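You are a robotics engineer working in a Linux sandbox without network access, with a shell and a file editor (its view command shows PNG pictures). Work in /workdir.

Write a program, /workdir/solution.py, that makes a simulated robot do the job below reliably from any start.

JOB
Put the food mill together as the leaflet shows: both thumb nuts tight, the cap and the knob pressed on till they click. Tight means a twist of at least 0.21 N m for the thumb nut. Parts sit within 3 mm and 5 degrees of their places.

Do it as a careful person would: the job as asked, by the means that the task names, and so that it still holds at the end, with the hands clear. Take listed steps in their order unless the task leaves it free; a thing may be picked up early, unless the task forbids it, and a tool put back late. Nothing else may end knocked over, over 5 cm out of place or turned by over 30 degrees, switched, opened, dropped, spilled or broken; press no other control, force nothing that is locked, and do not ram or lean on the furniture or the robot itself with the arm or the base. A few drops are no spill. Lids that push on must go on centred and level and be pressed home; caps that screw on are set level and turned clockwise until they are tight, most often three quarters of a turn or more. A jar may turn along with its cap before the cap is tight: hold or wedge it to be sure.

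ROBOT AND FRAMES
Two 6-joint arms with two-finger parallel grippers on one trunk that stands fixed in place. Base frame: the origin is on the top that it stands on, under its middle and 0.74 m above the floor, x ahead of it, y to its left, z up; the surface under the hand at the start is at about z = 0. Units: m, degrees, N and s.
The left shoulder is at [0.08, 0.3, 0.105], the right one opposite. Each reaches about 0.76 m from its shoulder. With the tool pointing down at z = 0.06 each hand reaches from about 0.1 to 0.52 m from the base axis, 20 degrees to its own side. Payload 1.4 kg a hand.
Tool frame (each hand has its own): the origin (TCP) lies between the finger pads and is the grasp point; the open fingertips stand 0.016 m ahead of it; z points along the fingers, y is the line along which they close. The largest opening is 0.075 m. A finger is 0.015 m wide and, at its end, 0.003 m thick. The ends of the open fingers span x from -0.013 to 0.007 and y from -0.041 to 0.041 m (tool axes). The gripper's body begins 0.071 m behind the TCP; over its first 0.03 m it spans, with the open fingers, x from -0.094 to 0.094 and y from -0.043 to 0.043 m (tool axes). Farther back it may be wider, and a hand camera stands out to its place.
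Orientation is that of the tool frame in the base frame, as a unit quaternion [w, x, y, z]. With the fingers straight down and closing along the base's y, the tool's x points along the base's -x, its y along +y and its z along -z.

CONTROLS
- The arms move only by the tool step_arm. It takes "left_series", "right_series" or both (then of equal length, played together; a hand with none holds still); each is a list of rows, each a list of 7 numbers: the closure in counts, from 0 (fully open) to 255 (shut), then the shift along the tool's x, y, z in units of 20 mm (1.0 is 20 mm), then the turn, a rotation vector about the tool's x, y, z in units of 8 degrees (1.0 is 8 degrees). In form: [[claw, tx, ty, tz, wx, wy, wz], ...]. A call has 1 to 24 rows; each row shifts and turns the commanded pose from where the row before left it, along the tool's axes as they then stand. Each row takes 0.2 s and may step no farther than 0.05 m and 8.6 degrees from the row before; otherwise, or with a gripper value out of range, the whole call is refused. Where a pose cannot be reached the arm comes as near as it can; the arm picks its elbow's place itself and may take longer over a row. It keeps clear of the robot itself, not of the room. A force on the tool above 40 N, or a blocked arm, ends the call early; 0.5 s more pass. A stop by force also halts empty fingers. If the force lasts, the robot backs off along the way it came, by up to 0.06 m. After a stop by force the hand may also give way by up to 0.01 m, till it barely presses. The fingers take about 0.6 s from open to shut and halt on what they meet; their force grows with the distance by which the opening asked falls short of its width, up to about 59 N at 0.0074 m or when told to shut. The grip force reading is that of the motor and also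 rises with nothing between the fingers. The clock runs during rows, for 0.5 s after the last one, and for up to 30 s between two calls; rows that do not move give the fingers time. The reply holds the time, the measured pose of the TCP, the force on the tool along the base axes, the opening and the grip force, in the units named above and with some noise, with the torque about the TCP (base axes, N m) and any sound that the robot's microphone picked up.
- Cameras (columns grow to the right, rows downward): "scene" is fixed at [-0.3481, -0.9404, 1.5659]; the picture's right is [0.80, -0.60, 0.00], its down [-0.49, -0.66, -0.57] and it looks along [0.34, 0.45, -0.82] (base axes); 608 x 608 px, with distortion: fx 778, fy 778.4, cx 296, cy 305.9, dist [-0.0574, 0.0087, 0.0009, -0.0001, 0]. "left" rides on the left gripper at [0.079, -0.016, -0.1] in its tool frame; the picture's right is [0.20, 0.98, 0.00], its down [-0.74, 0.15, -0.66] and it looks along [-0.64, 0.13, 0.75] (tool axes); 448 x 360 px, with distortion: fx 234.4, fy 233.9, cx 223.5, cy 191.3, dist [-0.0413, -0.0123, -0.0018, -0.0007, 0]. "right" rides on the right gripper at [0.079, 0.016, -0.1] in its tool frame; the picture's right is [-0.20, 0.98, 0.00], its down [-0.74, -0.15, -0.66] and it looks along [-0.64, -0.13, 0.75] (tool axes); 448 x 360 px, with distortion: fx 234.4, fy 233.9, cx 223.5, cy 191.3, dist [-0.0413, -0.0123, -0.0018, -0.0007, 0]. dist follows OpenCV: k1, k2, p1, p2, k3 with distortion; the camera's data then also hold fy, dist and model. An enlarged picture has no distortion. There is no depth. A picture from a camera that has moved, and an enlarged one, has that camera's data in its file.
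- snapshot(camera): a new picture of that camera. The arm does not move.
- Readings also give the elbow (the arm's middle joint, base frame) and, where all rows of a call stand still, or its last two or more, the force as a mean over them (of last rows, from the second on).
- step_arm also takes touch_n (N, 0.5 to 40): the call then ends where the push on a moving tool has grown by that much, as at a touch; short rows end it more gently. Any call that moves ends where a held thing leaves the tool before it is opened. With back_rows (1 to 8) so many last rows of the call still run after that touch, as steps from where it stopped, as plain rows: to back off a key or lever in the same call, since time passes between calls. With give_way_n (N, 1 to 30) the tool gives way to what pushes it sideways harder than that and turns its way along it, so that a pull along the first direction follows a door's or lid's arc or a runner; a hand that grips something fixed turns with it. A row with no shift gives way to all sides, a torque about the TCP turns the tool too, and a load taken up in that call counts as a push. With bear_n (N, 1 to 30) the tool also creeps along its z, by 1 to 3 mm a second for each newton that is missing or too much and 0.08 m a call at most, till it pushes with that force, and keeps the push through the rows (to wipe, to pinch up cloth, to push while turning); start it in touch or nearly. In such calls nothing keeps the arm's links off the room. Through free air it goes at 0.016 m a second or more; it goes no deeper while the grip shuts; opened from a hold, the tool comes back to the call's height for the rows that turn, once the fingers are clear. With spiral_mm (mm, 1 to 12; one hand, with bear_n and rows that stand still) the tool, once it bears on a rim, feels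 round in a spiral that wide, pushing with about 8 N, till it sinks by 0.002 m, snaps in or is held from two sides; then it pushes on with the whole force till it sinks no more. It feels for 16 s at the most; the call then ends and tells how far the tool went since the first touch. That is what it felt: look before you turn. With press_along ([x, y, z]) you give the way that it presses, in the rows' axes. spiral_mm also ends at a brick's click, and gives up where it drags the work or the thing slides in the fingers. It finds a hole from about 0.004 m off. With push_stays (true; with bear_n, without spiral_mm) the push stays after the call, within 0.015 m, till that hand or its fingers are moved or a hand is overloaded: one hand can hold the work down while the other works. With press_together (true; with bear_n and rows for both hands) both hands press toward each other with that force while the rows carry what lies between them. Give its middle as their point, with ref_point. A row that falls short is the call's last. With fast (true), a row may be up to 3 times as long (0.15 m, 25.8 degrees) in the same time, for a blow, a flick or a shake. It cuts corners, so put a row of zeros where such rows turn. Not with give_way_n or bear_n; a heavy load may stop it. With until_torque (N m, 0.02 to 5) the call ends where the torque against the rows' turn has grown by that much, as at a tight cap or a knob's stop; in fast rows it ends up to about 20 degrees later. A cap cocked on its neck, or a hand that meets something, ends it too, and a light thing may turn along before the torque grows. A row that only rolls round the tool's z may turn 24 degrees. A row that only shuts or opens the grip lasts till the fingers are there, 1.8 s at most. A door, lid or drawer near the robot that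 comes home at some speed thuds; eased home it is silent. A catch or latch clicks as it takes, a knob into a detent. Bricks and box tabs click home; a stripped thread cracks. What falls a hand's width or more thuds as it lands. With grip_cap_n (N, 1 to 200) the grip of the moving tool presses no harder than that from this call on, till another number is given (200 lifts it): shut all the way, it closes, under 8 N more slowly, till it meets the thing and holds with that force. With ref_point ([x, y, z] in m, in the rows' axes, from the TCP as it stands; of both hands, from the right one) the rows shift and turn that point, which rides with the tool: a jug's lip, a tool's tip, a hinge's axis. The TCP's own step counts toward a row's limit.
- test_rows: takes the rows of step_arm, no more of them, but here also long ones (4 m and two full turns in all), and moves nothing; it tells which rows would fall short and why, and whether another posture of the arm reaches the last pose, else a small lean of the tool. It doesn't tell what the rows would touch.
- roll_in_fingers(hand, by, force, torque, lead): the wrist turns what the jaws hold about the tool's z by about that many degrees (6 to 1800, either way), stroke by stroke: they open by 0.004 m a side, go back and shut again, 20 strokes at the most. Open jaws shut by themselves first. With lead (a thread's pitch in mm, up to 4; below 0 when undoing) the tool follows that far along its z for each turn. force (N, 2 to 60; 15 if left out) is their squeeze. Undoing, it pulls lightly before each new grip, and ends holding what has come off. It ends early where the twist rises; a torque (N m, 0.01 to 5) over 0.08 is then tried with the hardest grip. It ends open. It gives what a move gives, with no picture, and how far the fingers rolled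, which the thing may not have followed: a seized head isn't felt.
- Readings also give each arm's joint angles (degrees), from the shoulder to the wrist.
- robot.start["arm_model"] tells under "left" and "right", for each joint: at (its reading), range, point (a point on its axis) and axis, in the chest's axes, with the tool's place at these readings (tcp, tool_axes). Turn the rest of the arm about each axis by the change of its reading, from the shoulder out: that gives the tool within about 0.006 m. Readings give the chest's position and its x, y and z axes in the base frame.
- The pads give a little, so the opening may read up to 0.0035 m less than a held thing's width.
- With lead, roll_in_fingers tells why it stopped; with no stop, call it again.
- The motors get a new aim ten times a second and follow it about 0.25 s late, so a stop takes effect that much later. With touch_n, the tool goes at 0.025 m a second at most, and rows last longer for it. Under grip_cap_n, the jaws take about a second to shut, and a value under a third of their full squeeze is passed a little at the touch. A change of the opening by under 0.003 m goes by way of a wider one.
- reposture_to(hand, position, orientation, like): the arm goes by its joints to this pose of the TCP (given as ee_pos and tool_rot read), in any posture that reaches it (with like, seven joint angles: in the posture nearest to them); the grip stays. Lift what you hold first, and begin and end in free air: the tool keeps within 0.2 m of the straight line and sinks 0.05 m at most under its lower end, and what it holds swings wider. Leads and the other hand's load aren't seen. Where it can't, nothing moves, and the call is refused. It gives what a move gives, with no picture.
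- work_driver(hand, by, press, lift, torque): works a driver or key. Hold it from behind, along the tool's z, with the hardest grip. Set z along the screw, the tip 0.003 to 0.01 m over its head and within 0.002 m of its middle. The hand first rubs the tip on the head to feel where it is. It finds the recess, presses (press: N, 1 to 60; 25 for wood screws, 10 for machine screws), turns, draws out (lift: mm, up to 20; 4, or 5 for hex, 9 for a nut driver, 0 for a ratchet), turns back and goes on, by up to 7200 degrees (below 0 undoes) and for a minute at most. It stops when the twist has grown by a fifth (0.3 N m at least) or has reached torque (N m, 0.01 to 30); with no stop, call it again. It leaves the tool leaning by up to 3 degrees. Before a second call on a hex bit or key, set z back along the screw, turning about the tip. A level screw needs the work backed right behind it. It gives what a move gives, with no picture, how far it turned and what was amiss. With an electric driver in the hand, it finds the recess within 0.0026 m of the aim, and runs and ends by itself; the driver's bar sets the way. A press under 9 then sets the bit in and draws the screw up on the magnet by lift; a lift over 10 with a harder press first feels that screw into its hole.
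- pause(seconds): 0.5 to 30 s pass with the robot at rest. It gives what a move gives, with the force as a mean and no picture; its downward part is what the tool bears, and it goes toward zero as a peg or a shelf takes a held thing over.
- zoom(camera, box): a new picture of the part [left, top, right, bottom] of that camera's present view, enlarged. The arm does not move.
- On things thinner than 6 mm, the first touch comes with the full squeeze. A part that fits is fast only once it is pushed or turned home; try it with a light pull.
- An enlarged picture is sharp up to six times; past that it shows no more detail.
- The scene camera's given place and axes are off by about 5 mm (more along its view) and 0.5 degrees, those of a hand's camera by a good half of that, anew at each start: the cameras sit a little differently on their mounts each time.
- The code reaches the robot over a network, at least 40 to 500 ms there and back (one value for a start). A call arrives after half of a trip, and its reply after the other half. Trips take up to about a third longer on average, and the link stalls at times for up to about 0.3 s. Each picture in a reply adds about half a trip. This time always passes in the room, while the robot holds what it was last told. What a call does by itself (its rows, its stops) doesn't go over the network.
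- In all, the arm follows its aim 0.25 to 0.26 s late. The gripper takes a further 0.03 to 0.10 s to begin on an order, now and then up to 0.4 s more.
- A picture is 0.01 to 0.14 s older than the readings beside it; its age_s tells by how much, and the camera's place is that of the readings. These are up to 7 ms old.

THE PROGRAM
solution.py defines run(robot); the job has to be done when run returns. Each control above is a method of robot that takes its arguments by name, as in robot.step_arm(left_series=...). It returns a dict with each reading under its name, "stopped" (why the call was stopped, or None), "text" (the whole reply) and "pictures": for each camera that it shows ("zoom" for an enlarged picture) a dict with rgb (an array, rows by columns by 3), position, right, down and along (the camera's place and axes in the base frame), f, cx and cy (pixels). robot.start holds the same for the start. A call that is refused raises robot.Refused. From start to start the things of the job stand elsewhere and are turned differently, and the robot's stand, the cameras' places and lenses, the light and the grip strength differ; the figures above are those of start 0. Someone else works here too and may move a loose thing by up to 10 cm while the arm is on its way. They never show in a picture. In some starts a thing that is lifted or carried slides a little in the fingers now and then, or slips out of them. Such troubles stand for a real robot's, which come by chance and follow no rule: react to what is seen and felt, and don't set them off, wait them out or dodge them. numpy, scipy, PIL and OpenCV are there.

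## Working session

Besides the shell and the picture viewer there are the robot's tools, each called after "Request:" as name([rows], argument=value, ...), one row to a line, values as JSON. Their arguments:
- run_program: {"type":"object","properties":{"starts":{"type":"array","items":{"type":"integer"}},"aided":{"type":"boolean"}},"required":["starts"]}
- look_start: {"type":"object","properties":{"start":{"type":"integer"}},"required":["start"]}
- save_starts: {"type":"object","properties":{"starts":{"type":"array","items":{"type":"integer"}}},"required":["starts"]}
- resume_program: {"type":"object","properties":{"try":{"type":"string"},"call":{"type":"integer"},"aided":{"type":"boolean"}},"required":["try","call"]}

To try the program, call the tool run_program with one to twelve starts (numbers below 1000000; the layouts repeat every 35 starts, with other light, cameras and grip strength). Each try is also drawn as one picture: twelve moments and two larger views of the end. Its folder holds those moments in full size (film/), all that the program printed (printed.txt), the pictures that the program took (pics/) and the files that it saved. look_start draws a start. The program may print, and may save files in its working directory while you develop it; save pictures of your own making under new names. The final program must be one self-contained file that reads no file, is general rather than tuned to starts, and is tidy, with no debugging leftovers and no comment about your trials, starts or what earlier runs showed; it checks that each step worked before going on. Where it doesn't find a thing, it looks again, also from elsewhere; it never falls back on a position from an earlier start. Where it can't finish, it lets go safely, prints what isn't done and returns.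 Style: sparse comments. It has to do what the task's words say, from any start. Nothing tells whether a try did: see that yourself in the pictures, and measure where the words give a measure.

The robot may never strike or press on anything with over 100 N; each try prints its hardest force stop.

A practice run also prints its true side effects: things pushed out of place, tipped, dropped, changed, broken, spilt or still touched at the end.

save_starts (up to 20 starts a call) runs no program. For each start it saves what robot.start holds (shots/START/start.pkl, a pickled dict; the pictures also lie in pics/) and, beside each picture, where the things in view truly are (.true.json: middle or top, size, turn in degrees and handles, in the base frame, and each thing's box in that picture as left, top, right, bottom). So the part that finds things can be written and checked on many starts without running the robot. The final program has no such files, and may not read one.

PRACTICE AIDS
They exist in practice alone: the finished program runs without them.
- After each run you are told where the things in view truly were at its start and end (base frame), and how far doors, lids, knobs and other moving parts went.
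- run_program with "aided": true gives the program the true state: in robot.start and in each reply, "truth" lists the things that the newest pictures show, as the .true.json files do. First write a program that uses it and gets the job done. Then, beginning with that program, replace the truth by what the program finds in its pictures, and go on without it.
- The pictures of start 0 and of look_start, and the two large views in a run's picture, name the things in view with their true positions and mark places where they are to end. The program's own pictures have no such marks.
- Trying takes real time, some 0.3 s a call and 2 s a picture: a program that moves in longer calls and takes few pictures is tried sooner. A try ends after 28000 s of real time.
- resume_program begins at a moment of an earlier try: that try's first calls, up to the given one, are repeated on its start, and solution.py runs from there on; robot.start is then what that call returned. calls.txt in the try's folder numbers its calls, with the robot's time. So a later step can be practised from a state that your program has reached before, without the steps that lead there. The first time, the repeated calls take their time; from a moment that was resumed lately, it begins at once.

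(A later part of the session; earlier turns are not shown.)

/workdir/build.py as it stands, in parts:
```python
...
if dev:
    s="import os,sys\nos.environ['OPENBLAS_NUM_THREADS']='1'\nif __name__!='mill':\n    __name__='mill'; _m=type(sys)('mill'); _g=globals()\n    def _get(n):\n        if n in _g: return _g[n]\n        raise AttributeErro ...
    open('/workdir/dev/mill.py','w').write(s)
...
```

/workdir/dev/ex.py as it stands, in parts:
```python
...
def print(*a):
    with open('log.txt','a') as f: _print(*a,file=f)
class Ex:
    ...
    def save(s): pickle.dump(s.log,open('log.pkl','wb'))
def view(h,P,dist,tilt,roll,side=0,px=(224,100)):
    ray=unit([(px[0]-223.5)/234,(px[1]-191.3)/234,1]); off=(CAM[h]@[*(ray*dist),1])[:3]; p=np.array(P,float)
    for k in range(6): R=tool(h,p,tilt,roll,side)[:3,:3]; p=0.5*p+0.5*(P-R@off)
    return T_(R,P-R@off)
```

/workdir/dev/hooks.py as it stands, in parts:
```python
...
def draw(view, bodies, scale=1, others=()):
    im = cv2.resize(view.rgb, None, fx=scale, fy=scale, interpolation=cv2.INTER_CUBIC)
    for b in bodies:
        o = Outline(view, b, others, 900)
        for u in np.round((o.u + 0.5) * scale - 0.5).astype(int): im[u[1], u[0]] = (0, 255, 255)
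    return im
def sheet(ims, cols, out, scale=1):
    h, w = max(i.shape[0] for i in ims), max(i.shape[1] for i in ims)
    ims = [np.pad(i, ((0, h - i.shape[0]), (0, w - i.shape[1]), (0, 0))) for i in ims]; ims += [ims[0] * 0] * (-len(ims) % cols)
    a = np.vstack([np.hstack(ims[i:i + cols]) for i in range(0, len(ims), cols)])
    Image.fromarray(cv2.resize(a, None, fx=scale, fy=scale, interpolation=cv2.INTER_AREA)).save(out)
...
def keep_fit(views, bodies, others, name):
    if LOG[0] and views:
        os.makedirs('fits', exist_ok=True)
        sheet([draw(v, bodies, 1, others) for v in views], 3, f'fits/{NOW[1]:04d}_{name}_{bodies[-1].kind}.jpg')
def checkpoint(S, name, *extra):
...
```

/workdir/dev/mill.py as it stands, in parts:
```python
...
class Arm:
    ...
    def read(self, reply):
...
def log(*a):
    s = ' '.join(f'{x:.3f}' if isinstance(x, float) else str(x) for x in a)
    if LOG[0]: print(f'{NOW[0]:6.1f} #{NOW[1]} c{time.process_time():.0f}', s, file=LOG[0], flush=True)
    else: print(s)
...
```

```bash
cd /workdir; for s in 3 2; do echo "#### $s"; sed -n '/=== step 0/,$p' runs/013_start$s/log.txt | grep -v "  blot" | cut -c1-330 | head -70; done
```

```text
#### 3
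 172.0 #99 c78 === step 0 nut
 210.0 #106 c79 inspect nut 0.822 [ 0.264 -0.639  0.029] [ 0.558 -1.925  0.197] 0.435
 210.0 #106 c81 direct nut 3.288 right 0.710 2.545
 210.0 #106 c81 plan nut 3.288 right True pitch 4.000 [-0.     0.     0.018] None
 216.3 #109 c81 pregrasp nut 0.419 [0.413 2.03  0.575]
 222.0 #113 c81 at grasp [-0.21   0.735  1.243] [-2.   2.9  3.5]
 223.2 #114 c81 gripped 28.400 [-0.211  0.738  1.345]
 225.2 #116 c81 measure nut [1] 0.533 0.000 moved [ 1.518 -0.697 -0.036] [ 0.094  0.783 -0.153] foot [ 0.256 -0.263 -0.001]
 225.2 #116 c81 first stroke 22 [150.]
 239.8 #124 c82 measure nut [1, 1, 1] 0.367 0.854 moved [-0.866 -1.313 -1.711] [ 0.275 -0.791  0.089] foot [ 0.253 -0.262 -0.001]
 242.7 #128 c83 measure nut [1, 1, 1] 0.416 0.807 moved [-0.217  0.522 -0.746] [ 0.486 -1.402  0.02 ] foot [ 0.253 -0.262 -0.002]
 242.7 #128 c83 line up 2.525 [3.691]
 247.9 #132 c83 settled 0.471
 247.9 #135 c83 measure nut [1, 1, 1] 0.459 0.823 moved [-1.229 -0.571  0.604] [-0.104  0.686  0.295] foot [ 0.253 -0.262 -0.001]
 247.9 #135 c83 line up 2.388 [3.021]
 252.1 #138 c83 settled 0.601
 252.1 #141 c84 measure nut [1, 1, 1] 0.311 0.814 moved [ 1.388 -0.258 -0.504] [ 0.233  1.003 -0.326] foot [ 0.253 -0.261 -0.001]
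 252.1 #141 c84 Traceback (most recent call last):
  File "solution.py", line 2098, in run
    checkpoint(S, f'step{k}'); log('=== step', k, step[0]); S.mount(Seat(S, *step)); log('TRUE', true(step[0]), true('mill foot'))
                                                            ~~~~~~~^^^^^^^^^^^^^^^^
  File "solution.py", line 1905, in mount
    {'nut': self.screw_on, 'cap': self.press_on, 'knob': self.press_on}.get(seat.kind, self.lower)(arm, seat, goal)
    ~~~~~~~~~~~~~~~~~~~~~~~~~~~~~~~~~~~~~~~~~~~~~~~~~~~~~~~~~~~~~~~~~~~~~~~~~~~~~~~~~~~~~~~~~~~~~~^^^^^^^^^^^^^^^^^
  File "solution.py", line 2051, in screw_on
    S.line_up(arm, seat, twist)
    ~~~~~~~~~^^^^^^^^^^^^^^^^^^
  File "solution.py", line 1816, in line_up
    self.measure(arm, self.held(arm), seat)
    ~~~~~~~~~~~~^^^^^^^^^^^^^^^^^^^^^^^^^^^
  File "solution.py", line 1725, in measure
    raise Trouble(f'the {part.kind} has slipped')
mill.Trouble: the nut has slipped

#### 2
 167.2 #94 c74 === step 0 nut
 209.2 #103 c75 inspect nut 0.589 [ 0.476 -0.027  0.023] [ 1.665  6.148 -1.35 ] 1.131
 209.2 #103 c77 direct nut 8.021 left 1.965 2.290
 209.2 #103 c77 plan nut 8.021 left True pitch 11.000 [0.002 0.    0.023] None
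 226.9 #110 c77 pregrasp nut 0.649 [ 0.472 -2.539  0.5  ]
 234.2 #115 c77 at grasp [-0.033 -0.228  1.193] [ 1.2 -1.8  0.1]
 235.4 #116 c77 gripped 28.800 [ 0.605 -0.161  1.272]
 237.7 #118 c77 measure nut [1] 0.906 0.000 moved [ 4.586 -0.961  2.535] [-0.899 -0.094  1.87 ] foot [ 0.258  0.037 -0.001]
 237.7 #118 c77 first stroke 7 [322.5]
 247.2 #123 c78 measure nut [1, 1, 0] 0.773 0.856 moved [-0.38  -1.418 -0.791] [-0.862  0.194  0.831] foot [ 0.26   0.04  -0.001]
 249.8 #126 c78 measure nut [1, 1, 0] 0.778 0.869 moved [-0.261  0.116  0.132] [-0.176  0.065  0.409] foot [ 0.261  0.04  -0.001]
 249.8 #126 c78 line up 2.073 [3.406]
 252.9 #128 c78 settled 0.099
 252.9 #130 c79 measure nut [1, 1, 0] 0.795 0.865 moved [0.19  0.051 0.02 ] [ 0.071 -0.072  0.258] foot [ 0.261  0.041 -0.001]
 252.9 #130 c79 line up 1.057 [3.024]
 257.8 #134 c79 settled 0.484
 259.8 #135 c79 nut down 15.000 18.459 0.364 [-1.1  0.6  4.9] nut [257. 142. 162.] yaw -128.0 tilt 1 z [0.153, 0.171] ; nut [ 402. -109.   25.] yaw 2.0 tilt 0 z [0.016, 0.034]
 259.8 #137 c79 measure nut [1, 1, 0] 0.786 0.874 moved [ 0.309  0.275 -0.015] [ 0.001  0.286 -0.017] foot [ 0.261  0.04  -0.001]
 263.9 #138 c80 turned -67.500 lag 0.410 h 18.836 [ 0.6 -1.5  2.2] [ 0.05  0.02 -0.01] 28.800 nut [259. 142. 162.] yaw -157.0 tilt 0 z [0.153, 0.171] ; nut [ 402. -109.   25.] yaw 2.0 tilt 0 z [0.016, 0.034] mill foot [257.  38.  85.] yaw -90.0 tilt 0 z [0.016, 0.153] []
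 263.9 #138 c80 strokes [(0, 34), (4, 9), (-4, 29), (8, 7), (-8, 27), (12, 7), (-12, 25), (17, 7), (-17, 24)]
 278.4 #142 c80 regripped 6.900 [ 0.02  0.06 -0.02] nut [249. 200.  25.] yaw -27.0 tilt 0 z [0.016, 0.034] ; nut [ 402. -109.   25.] yaw 2.0 tilt 0 z [0.016, 0.034]
 281.6 #143 c80 turned 112.500 lag -0.264 h 16.760 [-2.   1.8 -0.6] [-0.01  0.04  0.02] 6.900 nut [249. 200.  25.] yaw -27.0 tilt 0 z [0.016, 0.034] ; nut [ 402. -109.   25.] yaw 2.0 tilt 0 z [0.016, 0.034] mill foot [257.  38.  85.] yaw -90.0 tilt 0 z [0.016, 0.153] []
 284.9 #144 c80 turned 82.500 lag 0.036 h 16.741 [-1.3  1.   0.6] [ 0.01  0.06 -0.01] 6.900 nut [249. 200.  25.] yaw -27.0 tilt 0 z [0.016, 0.034] ; nut [ 402. -109.   25.] yaw 2.0 tilt 0 z [0.016, 0.034] mill foot [257.  38.  85.] yaw -90.0 tilt 0 z [0.016, 0.153] []
 288.1 #145 c80 turned 52.500 lag 0.435 h 16.724 [-0.7  0.9  0.2] [-0.01 -0.01  0.05] 6.900 nut [249. 200.  25.] yaw -27.0 tilt 0 z [0.016, 0.034] ; nut [ 402. -109.   25.] yaw 2.0 tilt 0 z [0.016, 0.034] mill foot [257.  38.  85.] yaw -90.0 tilt 0 z [0.016, 0.153] []
 291.3 #146 c80 turned 22.500 lag 0.734 h 16.598 [ 1.  -2.   1.7] [-0.02  0.05  0.09] 6.900 nut [249. 200.  25.] yaw -27.0 tilt 0 z [0.016, 0.034] ; nut [ 402. -109.   25.] yaw 2.0 tilt 0 z [0.016, 0.034] mill foot [257.  38.  85.] yaw -90.0 tilt 0 z [0.016, 0.153] []
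 294.8 #147 c80 turned -7.500 lag 0.435 h 16.600 [ 1.  -1.9  3.8] [-0.03  0.05  0.05] 7.000 nut [249. 200.  25.] yaw -27.0 tilt 0 z [0.016, 0.034] ; nut [ 402. -109.   25.] yaw 2.0 tilt 0 z [0.016, 0.034] mill foot [257.  38.  85.] yaw -90.0 tilt 0 z [0.016, 0.153] []
 298.0 #148 c80 turned -37.500 lag 0.437 h 16.528 [ 1.3 -1.6  4. ] [-0.04  0.06  0.1 ] 6.900 nut [249. 200.  25.] yaw -27.0 tilt 0 z [0.016, 0.034] ; nut [ 402. -109.   25.] yaw 2.0 tilt 0 z [0.016, 0.034] mill foot [257.  38.  85.] yaw -90.0 tilt 0 z [0.016, 0.153] []
 298.0 #148 c80 strokes [(0, 34), (4, 10), (-4, 31), (8, 8), (-8, 27), (12, 8), (-12, 25), (17, 7), (-17, 25)]
 313.1 #154 c80 regripped 7.100 [ 0.02 -0.04 -0.03] nut [249. 200.  25.] yaw -27.0 tilt 0 z [0.016, 0.034] ; nut [ 402. -109.   25.] yaw 2.0 tilt 0 z [0.016, 0.034]
 316.3 #155 c80 turned 112.500 lag 0.338 h 16.290 [-1.3  1.7 -0.4] [-0.02  0.06  0.04] 7.100 nut [249. 200.  25.] yaw -27.0 tilt 0 z [0.016, 0.034] ; nut [ 402. -109.   25.] yaw 2.0 tilt 0 z [0.016, 0.034] mill foot [257.  38.  85.] yaw -90.0 tilt 0 z [0.016, 0.153] []
 319.6 #156 c80 turned 82.500 lag 0.536 h 16.048 [-1.3  1.2  0.1] [0.   0.05 0.08] 7.200 nut [249. 200.  25.] yaw -27.0 tilt 0 z [0.016, 0.034] ; nut [ 402. -109.   25.] yaw 2.0 tilt 0 z [0.016, 0.034] mill foot [257.  38.  85.] yaw -90.0 tilt 0 z [0.016, 0.153] []
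 322.8 #157 c80 turned 52.500 lag 0.336 h 16.232 [-1.4  0.8  0.1] [ 0.01 -0.01  0.04] 7.200 nut [249. 200.  25.] yaw -27.0 tilt 0 z [0.016, 0.034] ; nut [ 402. -109.   25.] yaw 2.0 tilt 0 z [0.016, 0.034] mill foot [257.  38.  85.] yaw -90.0 tilt 0 z [0.016, 0.153] []
 326.0 #158 c80 turned 22.500 lag 0.635 h 16.500 [ 0.  -0.5  3.1] [-0.02  0.04  0.02] 7.200 nut [249. 200.  25.] yaw -27.0 tilt 0 z [0.016, 0.034] ; nut [ 402. -109.   25.] yaw 2.0 tilt 0 z [0.016, 0.034] mill foot [257.  38.  85.] yaw -90.0 tilt 0 z [0.016, 0.153] []
 329.5 #159 c80 turned -7.500 lag 0.635 h 16.217 [-0.2 -0.8  2.7] [-0.01 -0.01  0.04] 7.200 nut [249. 200.  25.] yaw -27.0 tilt 0 z [0.016, 0.034] ; nut [ 402. -109.   25.] yaw 2.0 tilt 0 z [0.016, 0.034] mill foot [257.  38.  85.] yaw -90.0 tilt 0 z [0.016, 0.153] []
 332.9 #160 c80 turned -37.500 lag 0.336 h 16.520 [ 0.4 -0.7  3.2] [-0.02  0.04  0.08] 7.300 nut [249. 200.  25.] yaw -27.0 tilt 0 z [0.016, 0.034] ; nut [ 402. -109.   25.] yaw 2.0 tilt 0 z [0.016, 0.034] mill foot [257.  38.  85.] yaw -90.0 tilt 0 z [0.016, 0.153] []
 332.9 #160 c80 strokes [(0, 34), (4, 10), (-4, 31), (8, 8), (-8, 27), (12, 8), (-12, 25), (17, 7), (-17, 25)]
 348.1 #166 c80 regripped 7.200 [-0.04 -0.04 -0.01] nut [249. 200.  25.] yaw -27.0 tilt 0 z [0.016, 0.034] ; nut [ 402. -109.   25.] yaw 2.0 tilt 0 z [0.016, 0.034]
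 351.3 #167 c80 turned 112.500 lag -0.261 h 16.705 [-1.8  2.4  0.2] [-0.09 -0.03  0.02] 7.200 nut [249. 200.  25.] yaw -27.0 tilt 0 z [0.016, 0.034] ; nut [ 402. -109.   25.] yaw 2.0 tilt 0 z [0.016, 0.034] mill foot [257.  38.  85.] yaw -90.0 tilt 0 z [0.016, 0.153] []
 354.6 #168 c80 turned 82.500 lag -0.166 h 16.526 [-2.2  0.6 -0.9] [ 0.02 -0.02  0.02] 7.200 nut [249. 200.  25.] yaw -27.0 tilt 0 z [0.016, 0.034] ; nut [ 402. -109.   25.] yaw 2.0 tilt 0 z [0.016, 0.034] mill foot [257.  38.  85.] yaw -90.0 tilt 0 z [0.016, 0.153] []
 357.8 #169 c80 turned 52.500 lag 0.337 h 16.650 [-1.3  0.6 -0.9] [-0.05 -0.01  0.04] 7.200 nut [249. 200.  25.] yaw -27.0 tilt 0 z [0.016, 0.034] ; nut [ 402. -109.   25.] yaw 2.0 tilt 0 z [0.016, 0.034] mill foot [257.  38.  85.] yaw -90.0 tilt 0 z [0.016, 0.153] []
 361.0 #170 c80 turned 22.500 lag 0.734 h 16.794 [ 1.5 -1.4  2.8] [0.   0.04 0.06] 7.200 nut [249. 200.  25.] yaw -27.0 tilt 0 z [0.016, 0.034] ; nut [ 402. -109.   25.] yaw 2.0 tilt 0 z [0.016, 0.034] mill foot [257.  38.  85.] yaw -90.0 tilt 0 z [0.016, 0.153] []
 364.5 #171 c80 turned -7.500 lag 0.535 h 16.710 [ 1.  -2.1  3.1] [0.   0.05 0.07] 7.200 nut [249. 200.  25.] yaw -27.0 tilt 0 z [0.016, 0.034] ; nut [ 402. -109.   25.] yaw 2.0 tilt 0 z [0.016, 0.034] mill foot [257.  38.  85.] yaw -90.0 tilt 0 z [0.016, 0.153] []
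 367.7 #172 c80 turned -37.500 lag 0.337 h 16.827 [-0.4 -1.1  3.8] [-0.06 -0.01  0.05] 7.200 nut [249. 200.  25.] yaw -27.0 tilt 0 z [0.016, 0.034] ; nut [ 402. -109.   25.] yaw 2.0 tilt 0 z [0.016, 0.034] mill foot [257.  38.  85.] yaw -90.0 tilt 0 z [0.016, 0.153] []
 367.7 #172 c80 strokes [(0, 34), (4, 10), (-4, 31), (8, 7), (-8, 27), (12, 8), (-12, 25), (17, 7), (-17, 24)]
 381.8 #177 c80 regripped 7.300 [ 0.06  0.03 -0.05] nut [249. 200.  25.] yaw -27.0 tilt 0 z [0.016, 0.034] ; nut [ 402. -109.   25.] yaw 2.0 tilt 0 z [0.016, 0.034]
 385.0 #178 c80 turned 112.500 lag -0.162 h 16.488 [-2.4  1.1  1.2] [-0.01  0.03  0.02] 7.300 nut [249. 200.  25.] yaw -27.0 tilt 0 z [0.016, 0.034] ; nut [ 402. -109.   25.] yaw 2.0 tilt 0 z [0.016, 0.034] mill foot [257.  38.  85.] yaw -90.0 tilt 0 z [0.016, 0.153] []
 388.2 #179 c80 turned 82.500 lag 0.337 h 16.147 [-1.4  0.7  0. ] [-0.01 -0.02  0.03] 7.300 nut [249. 200.  25.] yaw -27.0 tilt 0 z [0.016, 0.034] ; nut [ 402. -109.   25.] yaw 2.0 tilt 0 z [0.016, 0.034] mill foot [257.  38.  85.] yaw -90.0 tilt 0 z [0.016, 0.153] []
 391.4 #180 c80 turned 52.500 lag 0.336 h 16.246 [-1.1  2.3 -1.3] [-0.04 -0.07  0.06] 7.300 nut [249. 200.  25.] yaw -27.0 tilt 0 z [0.016, 0.034] ; nut [ 402. -109.   25.] yaw 2.0 tilt 0 z [0.016, 0.034] mill foot [257.  38.  85.] yaw -90.0 tilt 0 z [0.016, 0.153] []
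 394.6 #181 c80 turned 22.500 lag 0.533 h 16.688 [ 1.2 -1.2  2.4] [-0.01  0.02  0.1 ] 7.300 nut [249. 200.  25.] yaw -27.0 tilt 0 z [0.016, 0.034] ; nut [ 402. -109.   25.] yaw 2.0 tilt 0 z [0.016, 0.034] mill foot [257.  38.  85.] yaw -90.0 tilt 0 z [0.016, 0.153] []
 397.9 #182 c80 turned -7.500 lag 0.638 h 16.526 [ 0.5 -1.6  1.4] [0.   0.04 0.07] 7.300 nut [249. 200.  25.] yaw -27.0 tilt 0 z [0.016, 0.034] ; nut [ 402. -109.   25.] yaw 2.0 tilt 0 z [0.016, 0.034] mill foot [257.  38.  85.] yaw -90.0 tilt 0 z [0.016, 0.153] []
 401.3 #183 c80 turned -37.500 lag 0.240 h 16.843 [ 0.8 -0.5  3.2] [-0.04  0.04  0.05] 7.300 nut [249. 200.  25.] yaw -27.0 tilt 0 z [0.016, 0.034] ; nut [ 402. -109.   25.] yaw 2.0 tilt 0 z [0.016, 0.034] mill foot [257.  38.  85.] yaw -90.0 tilt 0 z [0.016, 0.153] []
 401.3 #183 c81 strokes [(0, 34), (4, 10), (-4, 31), (8, 7), (-8, 27), (12, 8), (-12, 25), (17, 7), (-17, 24)]
 415.5 #188 c81 regripped 6.900 [ 0.1   0.03 -0.07] nut [249. 200.  25.] yaw -27.0 tilt 0 z [0.016, 0.034] ; nut [ 402. -109.   25.] yaw 2.0 tilt 0 z [0.016, 0.034]
 418.7 #189 c81 turned 112.500 lag -0.461 h 17.000 [-2.5  2.1  1. ] [-0.04  0.   -0.01] 6.900 nut [249. 200.  25.] yaw -27.0 tilt 0 z [0.016, 0.034] ; nut [ 402. -109.   25.] yaw 2.0 tilt 0 z [0.016, 0.034] mill foot [257.  38.  85.] yaw -90.0 tilt 0 z [0.016, 0.153] []
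 421.9 #190 c81 turned 82.500 lag -0.062 h 16.866 [-1.4  1.2 -0.1] [-0.01 -0.05 -0.02] 6.900 nut [249. 200.  25.] yaw -27.0 tilt 0 z [0.016, 0.034] ; nut [ 402. -109.   25.] yaw 2.0 tilt 0 z [0.016, 0.034] mill foot [257.  38.  85.] yaw -90.0 tilt 0 z [0.016, 0.153] []
 425.2 #191 c81 turned 52.500 lag -0.161 h 16.559 [-2.5  1.9 -0.6] [-0.02 -0.08  0.03] 6.900 nut [249. 200.  25.] yaw -27.0 tilt 0 z [0.016, 0.034] ; nut [ 402. -109.   25.] yaw 2.0 tilt 0 z [0.016, 0.034] mill foot [257.  38.  85.] yaw -90.0 tilt 0 z [0.016, 0.153] []
 428.4 #192 c81 turned 22.500 lag 0.437 h 17.111 [ 0.6 -0.8  2.1] [0.06 0.02 0.08] 6.900 nut [249. 200.  25.] yaw -27.0 tilt 0 z [0.016, 0.034] ; nut [ 402. -109.   25.] yaw 2.0 tilt 0 z [0.016, 0.034] mill foot [257.  38.  85.] yaw -90.0 tilt 0 z [0.016, 0.153] []
 431.7 #193 c81 turned -7.500 lag 0.239 h 17.017 [-1.3 -0.8  0.7] [ 0.   -0.01  0.1 ] 6.900 nut [249. 200.  25.] yaw -27.0 tilt 0 z [0.016, 0.034] ; nut [ 402. -109.   25.] yaw 2.0 tilt 0 z [0.016, 0.034] mill foot [257.  38.  85.] yaw -90.0 tilt 0 z [0.016, 0.153] []
 434.9 #194 c81 turned -37.500 lag 0.442 h 16.953 [ 0.4 -1.6  2.1] [-0.01  0.02  0.  ] 6.900 nut [249. 200.  25.] yaw -27.0 tilt 0 z [0.016, 0.034] ; nut [ 402. -109.   25.] yaw 2.0 tilt 0 z [0.016, 0.034] mill foot [257.  38.  85.] yaw -90.0 tilt 0 z [0.016, 0.153] []
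 434.9 #194 c81 strokes [(0, 34), (4, 10), (-4, 31), (8, 7), (-8, 27), (12, 8), (-12, 25), (17, 7), (-17, 24)]
 450.3 #200 c81 regripped 0.300 [0.07 0.03 0.  ] nut [249. 200.  25.] yaw -27.0 tilt 0 z [0.016, 0.034] ; nut [ 402. -109.   25.] yaw 2.0 tilt 0 z [0.016, 0.034]
 453.6 #201 c81 turned 112.500 lag -0.264 h 18.845 [-2.6  0.8 -1.4] [ 0.   -0.02  0.06] 0.300 nut [249. 200.  25.] yaw -27.0 tilt 0 z [0.016, 0.034] ; nut [ 402. -109.   25.] yaw 2.0 tilt 0 z [0.016, 0.034] mill foot [257.  38.  85.] yaw -90.0 tilt 0 z [0.016, 0.153] []
 456.8 #202 c81 turned 82.500 lag 0.135 h 18.927 [-0.9  1.5 -0.8] [-0.03  0.    0.02] 0.300 nut [249. 200.  25.] yaw -27.0 tilt 0 z [0.016, 0.034] ; nut [ 402. -109.   25.] yaw 2.0 tilt 0 z [0.016, 0.034] mill foot [257.  38.  85.] yaw -90.0 tilt 0 z [0.016, 0.153] []
 460.0 #203 c81 turned 52.500 lag -0.163 h 19.013 [-0.5  1.4 -1.7] [-0.02 -0.03  0.01] 0.300 nut [249. 200.  25.] yaw -27.0 tilt 0 z [0.016, 0.034] ; nut [ 402. -109.   25.] yaw 2.0 tilt 0 z [0.016, 0.034] mill foot [257.  38.  85.] yaw -90.0 tilt 0 z [0.016, 0.153] []
 463.2 #204 c81 turned 22.500 lag -0.167 h 19.152 [-0.7 -0.2  0.7] [ 0.   -0.02  0.03] 0.300 nut [249. 200.  25.] yaw -27.0 tilt 0 z [0.016, 0.034] ; nut [ 402. -109.   25.] yaw 2.0 tilt 0 z [0.016, 0.034] mill foot [257.  38.  85.] yaw -90.0 tilt 0 z [0.016, 0.153] []
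 466.5 #205 c81 turned -7.500 lag -0.268 h 18.746 [ 1.8 -0.3  2.2] [-0.04  0.08 -0.01] 0.200 nut [249. 200.  25.] yaw -27.0 tilt 0 z [0.016, 0.034] ; nut [ 402. -109.   25.] yaw 2.0 tilt 0 z [0.016, 0.034] mill foot [257.  38.  85.] yaw -90.0 tilt 0 z [0.016, 0.153] []
 469.8 #206 c81 turned -37.500 lag -0.366 h 17.491 [ 2.8 -1.8  2.1] [-0.05  0.    0.01] 0.200 nut [249. 200.  25.] yaw -27.0 tilt 0 z [0.016, 0.034] ; nut [ 402. -109.   25.] yaw 2.0 tilt 0 z [0.016, 0.034] mill foot [257.  38.  85.] yaw -90.0 tilt 0 z [0.016, 0.153] []
 469.8 #206 c81 strokes [(0, 34), (4, 10), (-4, 31), (8, 7), (-8, 27), (12, 7), (-12, 25), (17, 7), (-17, 24)]
 484.3 #211 c81 regripped 7.200 [ 0.06  0.05 -0.01] nut [249. 200.  25.] yaw -27.0 tilt 0 z [0.016, 0.034] ; nut [ 402. -109.   25.] yaw 2.0 tilt 0 z [0.016, 0.034]
 487.5 #212 c81 turned 112.500 lag 0.040 h 17.121 [-1.   1.9 -0.2] [-0.01  0.03  0.  ] 7.200 nut [249. 200.  25.] yaw -27.0 tilt 0 z [0.016, 0.034] ; nut [ 402. -109.   25.] yaw 2.0 tilt 0 z [0.016, 0.034] mill foot [257.  38.  85.] yaw -90.0 tilt 0 z [0.016, 0.153] []
```

```bash
cd /workdir && cat > dev/lg.sh <<'EOF'
#!/bin/bash
# lg.sh RUN [from-pattern] [grep -v pattern]
sed -n "/${2:-=== step 0}/,\$p" /workdir/runs/$1/log.txt | grep -v "  blot\|^  File\|^    \|Traceback\|direct \|${3:-XXXX}" | sed -E 's/ c[0-9]+ / /; s/ foot \[.*//; s/([0-9]\.[0-9])[0-9]+ *(\]| )/\1\2/g; s/ +/ /g; s/\[ /[/g' | cut -c1-${W:-150}
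EOF
chmod +x dev/lg.sh; sed -i 's/s\/(\[0-9\]\\.\[0-9\])\[0-9\]+ \*(\\\]| )\/\\1\\2\/g;/s\/([0-9]\\.[0-9][0-9])[0-9]+\/\\1\/g;/' dev/lg.sh; cat dev/lg.sh; dev/lg.sh 013_start4 "=== step 2" "settled\|at grasp"; dev/lg.sh 013_start5 "=== step 2" "settled\|at grasp"
```

```text
#!/bin/bash
# lg.sh RUN [from-pattern] [grep -v pattern]
sed -n "/${2:-=== step 0}/,\$p" /workdir/runs/$1/log.txt | grep -v "  blot\|^  File\|^    \|Traceback\|direct \|${3:-XXXX}" | sed -E 's/ c[0-9]+ / /; s/ foot \[.*//; s/([0-9]\.[0-9][0-9])[0-9]+/\1/g; s/ +/ /g; s/\[ /[/g' | cut -c1-${W:-150}
 419.3 #196 === step 2 bowl
 439.9 #205 inspect bowl 0.60 [0.39 -0.50 0.04] [-0.10 -0.41 1.22] 1.22
 439.9 #205 plan bowl 2.39 right True pitch 22.87 [0.00 0.06 0.04] None
 448.9 #208 pregrasp bowl 0.66 [1.35 1.36 -0.46]
 459.5 #214 gripped 4.50 [0.56 0.36 -1.11]
 461.9 #216 measure bowl [1] 0.83 0.00 moved [-1.37 -0.14 1.09] [-0.31 0.42 0.93]
 480.3 #225 measure bowl [2, 1, 1] 0.80 0.85 moved [-0.97 -0.51 -0.45] [0.60 0.17 -0.23]
 486.9 #230 measure bowl [2, 1, 1] 0.79 0.84 moved [-0.03 -0.08 0.19] [-0.03 0.02 -0.10]
 486.9 #230 line up 3.21 [1.84]
 493.9 #236 measure bowl [2, 1, 1] 0.80 0.85 moved [0.11 -0.04 -0.16] [0.07 -0.06 -0.11]
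 493.9 #236 line up 0.56 [1.91]
 500.8 #237 entered -7.33 2.32 [-1.7 0.5 1.4]
 502.2 #238 slid -2.00 0.14 0.94 [1.7 -2.8 6.5]
 506.8 #244 measure bowl [2, 1, 1] 0.78 0.88 moved [-1.30 -1.05 1.22] [0.06 0.08 0.01]
 506.8 #244 seated? bowl 0.78 0.42 [1.67] 0.10
 506.8 #244 TRUE bowl [257. -262. 51.] yaw 30.0 tilt 0 z [0.02, 0.07] mill
 506.8 #244 === step 3 hopper
 528.3 #253 inspect hopper 0.75 [0.38 0.02 0.04] [0.10 0.80 -1.30] 0.74
 528.3 #253 plan hopper 3.54 left True pitch 39.60 [0.07 0.02 0.05] None
 536.8 #256 pregrasp hopper 0.34 [1.70 1.30 0.28]
 536.8 #256 TROUBLE the hopper is no longer where it was
 546.5 #262 inspect hopper 0.66 [0.38 0.02 0.04] [-0.32 0.06 0.45] 0.36
 546.5 #262 plan hopper 3.70 left True pitch 39.60 [0.07 0.02 0.05] None
 555.0 #265 pregrasp hopper 0.46 [0.44 0.28 0.35]
 563.2 #269 gripped 2.20 [0.22 0.24 -0.49]
 565.5 #271 measure hopper [1] 0.69 0.00 moved [-4.11 0.57 2.94 ] [-1.18 0.37 -2.21]
mill.Trouble: there is no free way to the seat of the hopper

 360.6 #195 === step 2 bridge
 381.4 #206 inspect bridge 0.88 [0.41 -0.26 0.03 ] [-0.10 3.63 -1.13] 2.66
 381.4 #206 plan bridge 2.90 right True pitch 0.00 [-0. 0. 0.01] None
 386.9 #209 pregrasp bridge 0.80 [-1.07 -1.99 0.07]
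 395.4 #214 gripped 27.70 [1.23 -0.88 0.51 ]
 397.6 #216 measure bridge [1] 0.90 0.00 moved [-0.4 -1.69 0.96] [0.30 -1.86 -0.39]
 405.4 #224 measure bridge [2, 2, 2] 0.87 0.83 moved [-0.00 1.07 -1.87] [-1.90 1.53 0.77]
 410.4 #231 measure bridge [2, 2, 2] 0.90 0.86 moved [-0.21 0.98 -0.04] [-0.01 0.22 -0.05]
 410.4 #231 line up 3.35 [4.30 2.32]
 418.0 #241 measure bridge [2, 2, 2] 0.88 0.85 moved [0.41 0.14 -0.16] [0.15 -0.13 -0.05]
 418.0 #241 line up 0.76 [3.66 3.91]
 428.1 #246 entered -7.91 1.27 [1.7 0.7 -0.7]
 430.8 #247 slid -2.00 14.84 0.97 [-0.7 0. 15.3]
 430.8 #253 measure bridge [2, 2, 2] 0.89 0.86 moved [-0.06 -2.11 1.07 ] [0.58 0.69 0.03]
 430.8 #253 blocked 15.22
 436.9 #260 measure bridge [2, 2, 2] 0.89 0.85 moved [-0.30 0.31 -0.14] [0.09 -0.10 -0.02]
 436.9 #260 line up 1.27 [0.75 1.80]
 443.6 #269 measure bridge [2, 2, 2] 0.89 0.84 moved [0.40 0.17 -0.65] [-0.14 -0.12 -0.04]
 443.6 #269 line up 1.54 [2.86 2.59]
 449.0 #277 measure bridge [2, 2, 2] 0.88 0.85 moved [-0.47 0.03 0.15] [-0.03 -0.08 0.05]
 449.0 #277 line up 0.33 [2.91 3.16]
 454.5 #278 entered -9.08 1.02 [1.2 0.5 -2. ]
 457.2 #279 slid -2.00 3.58 0.50 [1.5 -0.2 3.9]
 457.2 #285 measure bridge [2, 2, 2] 0.91 0.84 moved [0.11 -0.82 0.72] [0.57 1.60 0.08 ]
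 457.2 #285 blocked 4.78
 462.9 #292 measure bridge [2, 2, 2] 0.89 0.84 moved [-0.10 0.28 -0.14] [0.25 -0.00 0.00]
 462.9 #292 line up 1.36 [1.51 1.48]
 472.6 #304 measure bridge [2, 2, 2] 0.89 0.84 moved [0.02 0.42 0.11] [-0.13 -0.00 -0.04]
 472.6 #304 line up 1.21 [3.21 3.27]
 480.6 #307 entered -8.51 1.33 [0.8 0.7 0. ]
 483.3 #308 slid -2.00 14.73 1.27 [0.2 2.4 13.9]
 483.3 #314 measure bridge [2, 2, 2] 0.89 0.84 moved [0.11 -0.42 0.17 ] [0.07 0.46 0.07]
 483.3 #314 blocked 15.21
mill.Trouble: the bridge does not go all the way down
```

```bash
cd /workdir && ls runs/013_start3/fits runs/013_start2/fits | head -30; python3 - <<'EOF'
from PIL import Image
import glob
fs=sorted(glob.glob('/workdir/runs/013_start3/fits/*'))
f2=sorted(glob.glob('/workdir/runs/013_start2/fits/*'))
ims=[Image.open(f) for f in (fs[0],fs[-2],f2[-3])]
W=max(i.width for i in ims); o=Image.new('RGB',(W,sum(i.height for i in ims)));y=0
for i in ims: o.paste(i,(0,y)); y+=i.height
o.save('/tmp/v.jpg',quality=92); print(o.size)
EOF
```

```text
runs/013_start2/fits:
0103_inspect_nut.jpg
0110_pregrasp_nut.jpg
0118_measure_nut.jpg
0123_measure_nut.jpg
0126_measure_nut.jpg
0130_measure_nut.jpg
0137_measure_nut.jpg
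0231_measure_nut.jpg

runs/013_start3/fits:
0106_inspect_nut.jpg
0109_pregrasp_nut.jpg
0116_measure_nut.jpg
0124_measure_nut.jpg
0128_measure_nut.jpg
0135_measure_nut.jpg
0141_measure_nut.jpg
(1824, 1324)
```

View /tmp/v.jpg

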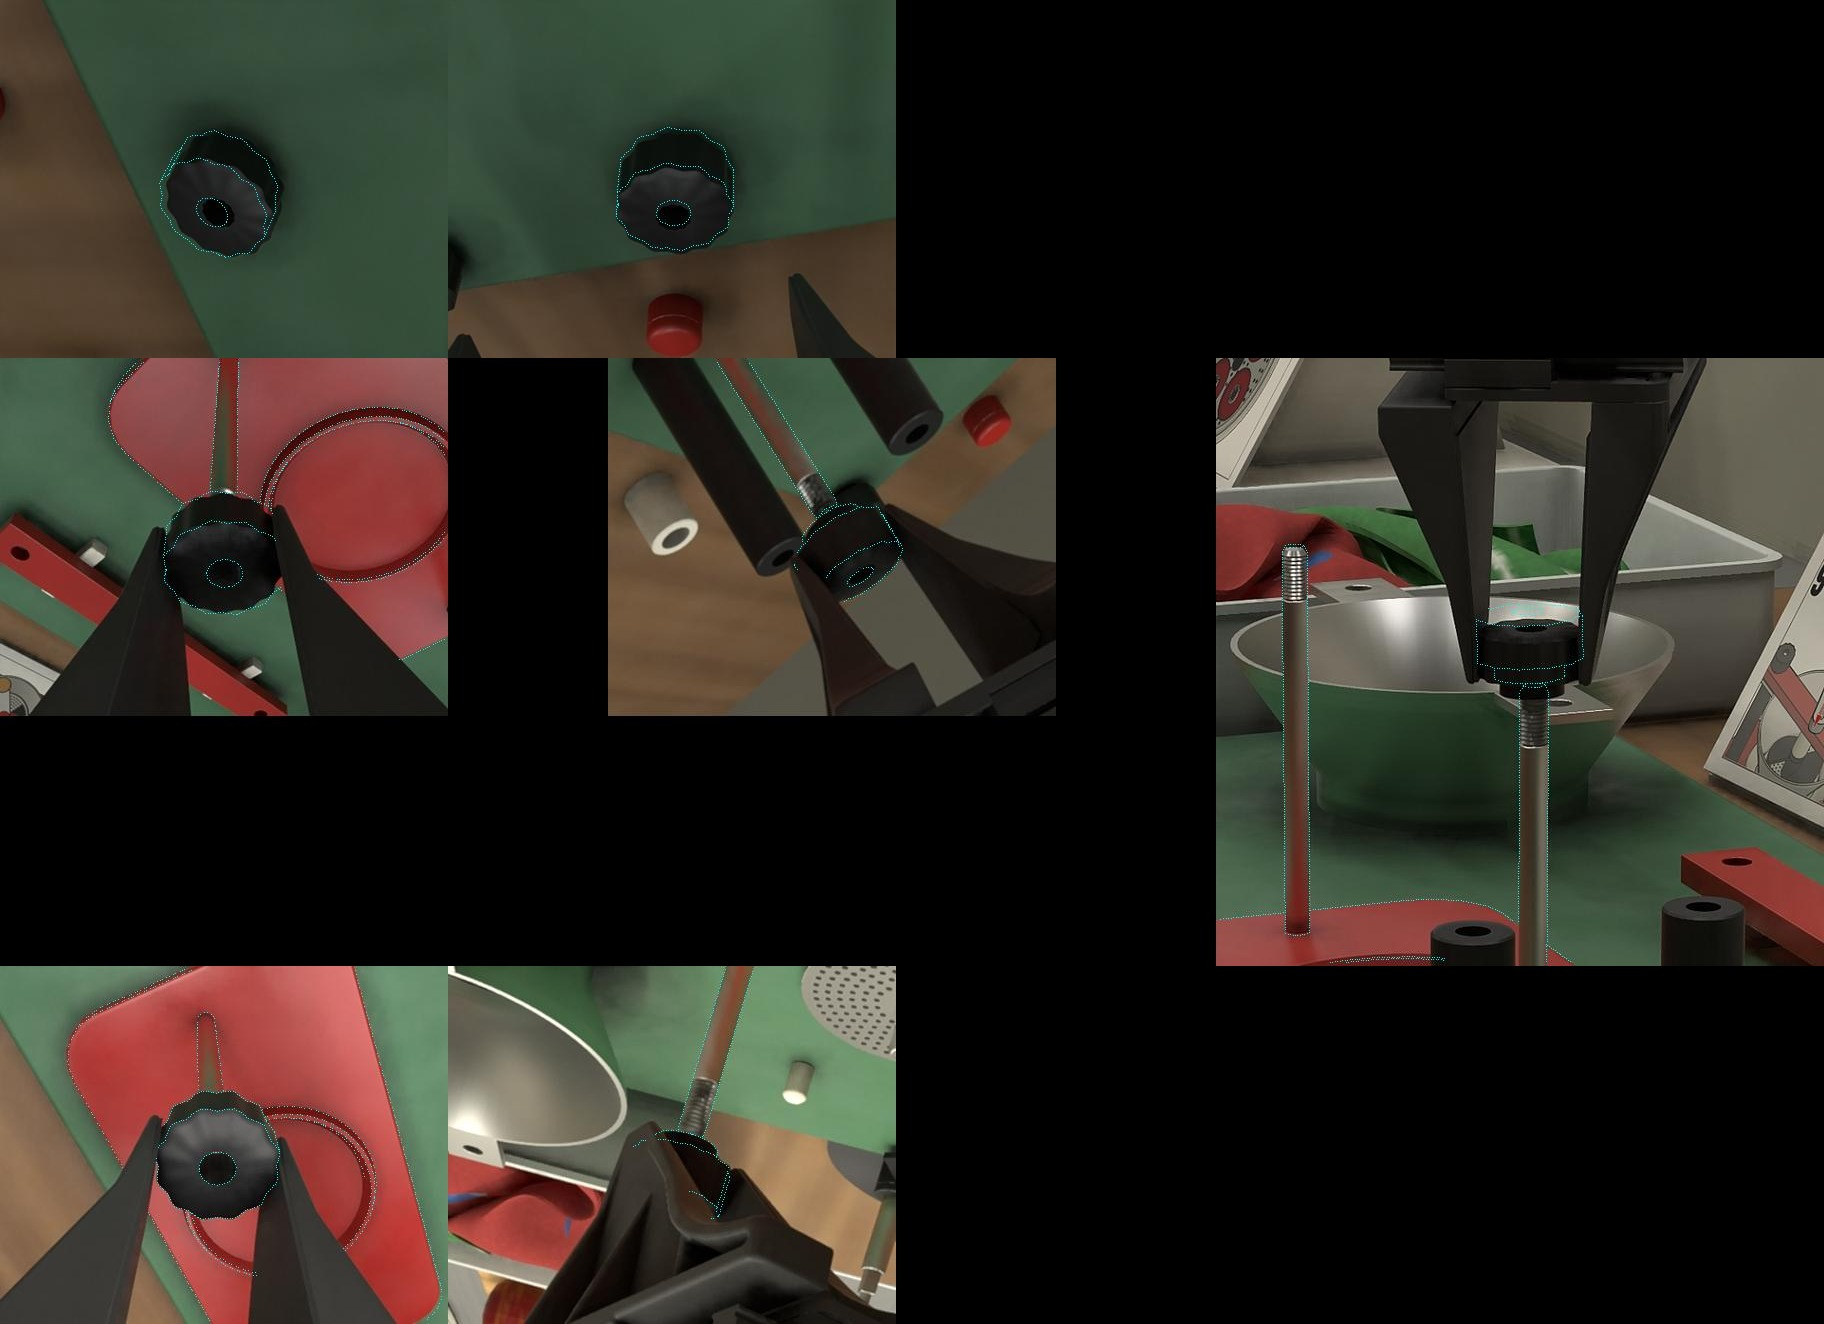

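```bash
cd /workdir && W=125 dev/lg.sh 013_start1 "=== step 2" "settled\|at grasp\|measure.*\[., ., .\]" | head -75
```

```text
 387.4 #201 === step 2 bowl
 402.5 #209 inspect bowl 0.76 [0.39 -0.20 0.03] [2.58 -0.96 -1.00] 0.31
 402.5 #209 plan bowl 1.52 right True pitch 21.50 [-0.00 0.06 0.04] None
 411.1 #212 pregrasp bowl 0.53 [-0.65 2.24 0.23]
 418.9 #217 gripped 4.40 [0.76 0.58 -0.49]
 421.1 #219 measure bowl [1] 0.78 0.00 moved [-0.81 1.69 0.31] [0.57 1.32 0.5 ]
 438.1 #233 line up 4.72 [-2.62]
 444.0 #240 line up 0.47 [1.35]
 448.8 #241 entered -8.40 1.69 [-0.2 0. 1.5]
 450.1 #242 slid -2.00 -0.75 0.65 [0. -2.7 1.4]
 453.8 #248 seated? bowl 0.71 1.01 [1.07] 0.23
 453.8 #248 TRUE bowl [257. 39. 51.] yaw -24.0 tilt 0 z [0.02, 0.07] mill
 453.8 #248 === step 3 hopper
 474.6 #258 inspect hopper 0.80 [0.38 0.32 0.04] [1.42 -3.30 -1.16] 0.32
 474.6 #258 plan hopper 2.09 right True pitch 32.50 [-0.07 0.03 0.05] None
 489.6 #265 pregrasp hopper 0.54 [-2.79 4.60 0.77]
 498.5 #271 TROUBLE the fingers are blocked at the hopper
 514.2 #281 inspect hopper 0.65 [0.37 0.32 0.04] [0.81 -9.07 -0.34] 0.57
 514.2 #281 plan hopper 2.20 right True pitch 32.50 [-0.07 0.03 0.05] None
 529.4 #288 pregrasp hopper 0.51 [-2.79 4.92 0.75]
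 538.4 #294 TROUBLE the fingers are blocked at the hopper
 554.7 #304 inspect hopper 0.80 [0.37 0.31 0.04] [-0.03 -6.22 -0.90] 0.29
 554.7 #304 plan hopper 2.66 right True pitch 32.50 [-0.07 0.03 0.05] None
 569.6 #311 pregrasp hopper 0.66 [-2.96 4.25 1.11 ]
 578.9 #318 gripped 2.60 [1.19 1.73 0.73]
 581.4 #320 measure hopper [1] 0.66 0.00 moved [-1.77 -1.41 5.43] [0.31 3.12 -0.16]
 602.3 #339 line up 2.05 [2.65 1.51]
 613.2 #351 line up 1.45 [1.61 1.46]
 623.7 #363 line up 1.50 [2.28 1.47]
 634.5 #368 entered 3.56 2.49 [-1.4 1.2 6.2]
 647.8 #369 stopped: stopped in row 2 (right hand): it sank and bears again, or is held from two sides; the commanded pose is
 647.8 #369 bear 8 [0.5 0.4 0.1] ]
the right tool went since the first touch: [0.00, -0.01, -0.02]
chest position: [-0.00, 0.00, 0.10]
chest axes: [[1.0, 0.0, 0.0], [0.0, 1.0, 0.0], [0.0, 0.0, 1.0]]
stopped in row 2 (right hand): it sank and bears again, or is held from two sides; the commanded pose is now the measured one
 647.8 #369 spiralled 5.08 11.61 [0.5 0.4 0.1]
 652.3 #377 line up 6.04 [1.40 1.35]
 663.2 #390 line up 3.15 [2.12 1.10]
 671.9 #400 line up 2.78 [2.37 1.58]
 679.7 #411 line up 2.04 [2.50 1.80]
 692.0 #417 entered 4.76 2.24 [0.1 0.9 6.8]
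 709.0 #418 bear 8 [-0.2 -0.9 7.8] 5, 91.5, -87.5]
right_elbow: [0.02, -0.38, 0.34]
right joints allow a turn about the tool's z of: [220.0, -30.0]
the right tool went since the first touch: [-0.00, -0.00, -0.00]
chest position: [-0.00, 0.00, 0.10]
chest axes: [[1.0, 0.0, 0.00], [0.0, 1.0, 0.0], [-0.00, 0.0, 1.0]]
 709.0 #418 spiralled 16.64 6.21 [-0.2 -0.9 7.8]
 712.1 #426 line up 4.86 [1.33 0.99]
 723.2 #438 line up 1.52 [1.36 1.44]
 733.5 #450 line up 1.50 [2.03 1.43]
 744.2 #462 line up 1.98 [2.74 1.79]
 752.8 #465 entered 4.71 0.91 [-2.4 -1.3 12.5]
 769.8 #466 bear 8 [-1.2 -0.1 7.5] 9, 82.2, -93.3]
right_elbow: [0.02, -0.36, 0.35]
right joints allow a turn about the tool's z of: [220.0, -20.0]
the right tool went since the first touch: [-0.00, -0.00, -0.00]
chest position: [-0.00, 0.00, 0.10]
chest axes: [[1.0, 0.0, 0.00], [0.0, 1.0, 0.0], [-0.00, 0.0, 1.0]]
 769.8 #466 spiralled 5.27 18.39 [-1.2 -0.1 7.5]
 772.3 #473 line up 9.37 [1.33 -0.31]
 782.9 #485 line up 1.20 [1.62 1.18]
 796.0 #492 entered 4.45 0.30 [-2.4 -0.5 12.6]
 813.0 #493 bear 8 [1.1 -3.1 8.8] .5, 82.4, -92.2]
right_elbow: [0.02, -0.36, 0.35]
right joints allow a turn about the tool's z of: [220.0, -20.0]
the right tool went since the first touch: [0.00, -0.00, -0.00]
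chest position: [-0.00, 0.00, 0.10]
chest axes: [[1.0, 0.0, 0.00], [0.0, 1.0, 0.0], [-0.00, 0.0, 1.0]]
 813.0 #493 spiralled 0.09 13.48 [1.1 -3.1 8.8]
 815.4 #500 line up 7.67 [0.59 -5.46]
 826.6 #512 line up 6.62 [1.38 -2.08 ]
 840.5 #524 line up 22.95 [-19.31 -27.14]
 857.6 #536 line up 32.80 [-15.01 -27.34 ]
```

```bash
cd /workdir && cat > dev/stack.py <<'EOF'
import sys,glob
from PIL import Image
fs=[f for p in sys.argv[1:] for f in sorted(glob.glob('/workdir/runs/'+p))]
ims=[Image.open(f) for f in fs]; ims=[i if i.width<=1400 else i.resize((1400,i.height*1400//i.width),Image.LANCZOS) for i in ims]
o=Image.new('RGB',(max(i.width for i in ims),sum(i.height for i in ims)));y=0
for i in ims: o.paste(i,(0,y)); y+=i.height
o.save('/tmp/v.jpg',quality=92); print(o.size)
EOF
python3 - <<'EOF'
p='/workdir/dev/hooks.py'; s=open(p).read()
s=s.replace("sheet([draw(v, bodies, 1, others) for v in views], 3,","sheet([draw(v, bodies, 1 if v.arm else 0.735, others) for v in views], 3,")
s=s.replace("    im = cv2.resize(view.rgb, None, fx=scale, fy=scale, interpolation=cv2.INTER_CUBIC)\n","    im = cv2.resize(view.rgb, None, fx=scale, fy=scale, interpolation=cv2.INTER_CUBIC); im = np.uint8(255 * (im / 255) ** 0.7)\n")
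open(p,'w').write(s)
EOF
ls runs/013_start1/fits | sed -n 20,40p | tr '\n' ' '; python3 dev/stack.py '013_start1/fits/0288*' '013_start1/fits/0363*'
```

```text
0240_measure_bowl.jpg 0248_measure_bowl.jpg 0258_inspect_hopper.jpg 0265_pregrasp_hopper.jpg 0281_inspect_hopper.jpg 0288_pregrasp_hopper.jpg 0304_inspect_hopper.jpg 0311_pregrasp_hopper.jpg 0320_measure_hopper.jpg 0332_measure_hopper.jpg 0339_measure_hopper.jpg 0351_measure_hopper.jpg 0363_measure_hopper.jpg 0377_measure_hopper.jpg 0390_measure_hopper.jpg 0400_measure_hopper.jpg 0411_measure_hopper.jpg 0426_measure_hopper.jpg 0438_measure_hopper.jpg 0450_measure_hopper.jpg 0462_measure_hopper.jpg (1400, 1293)
```

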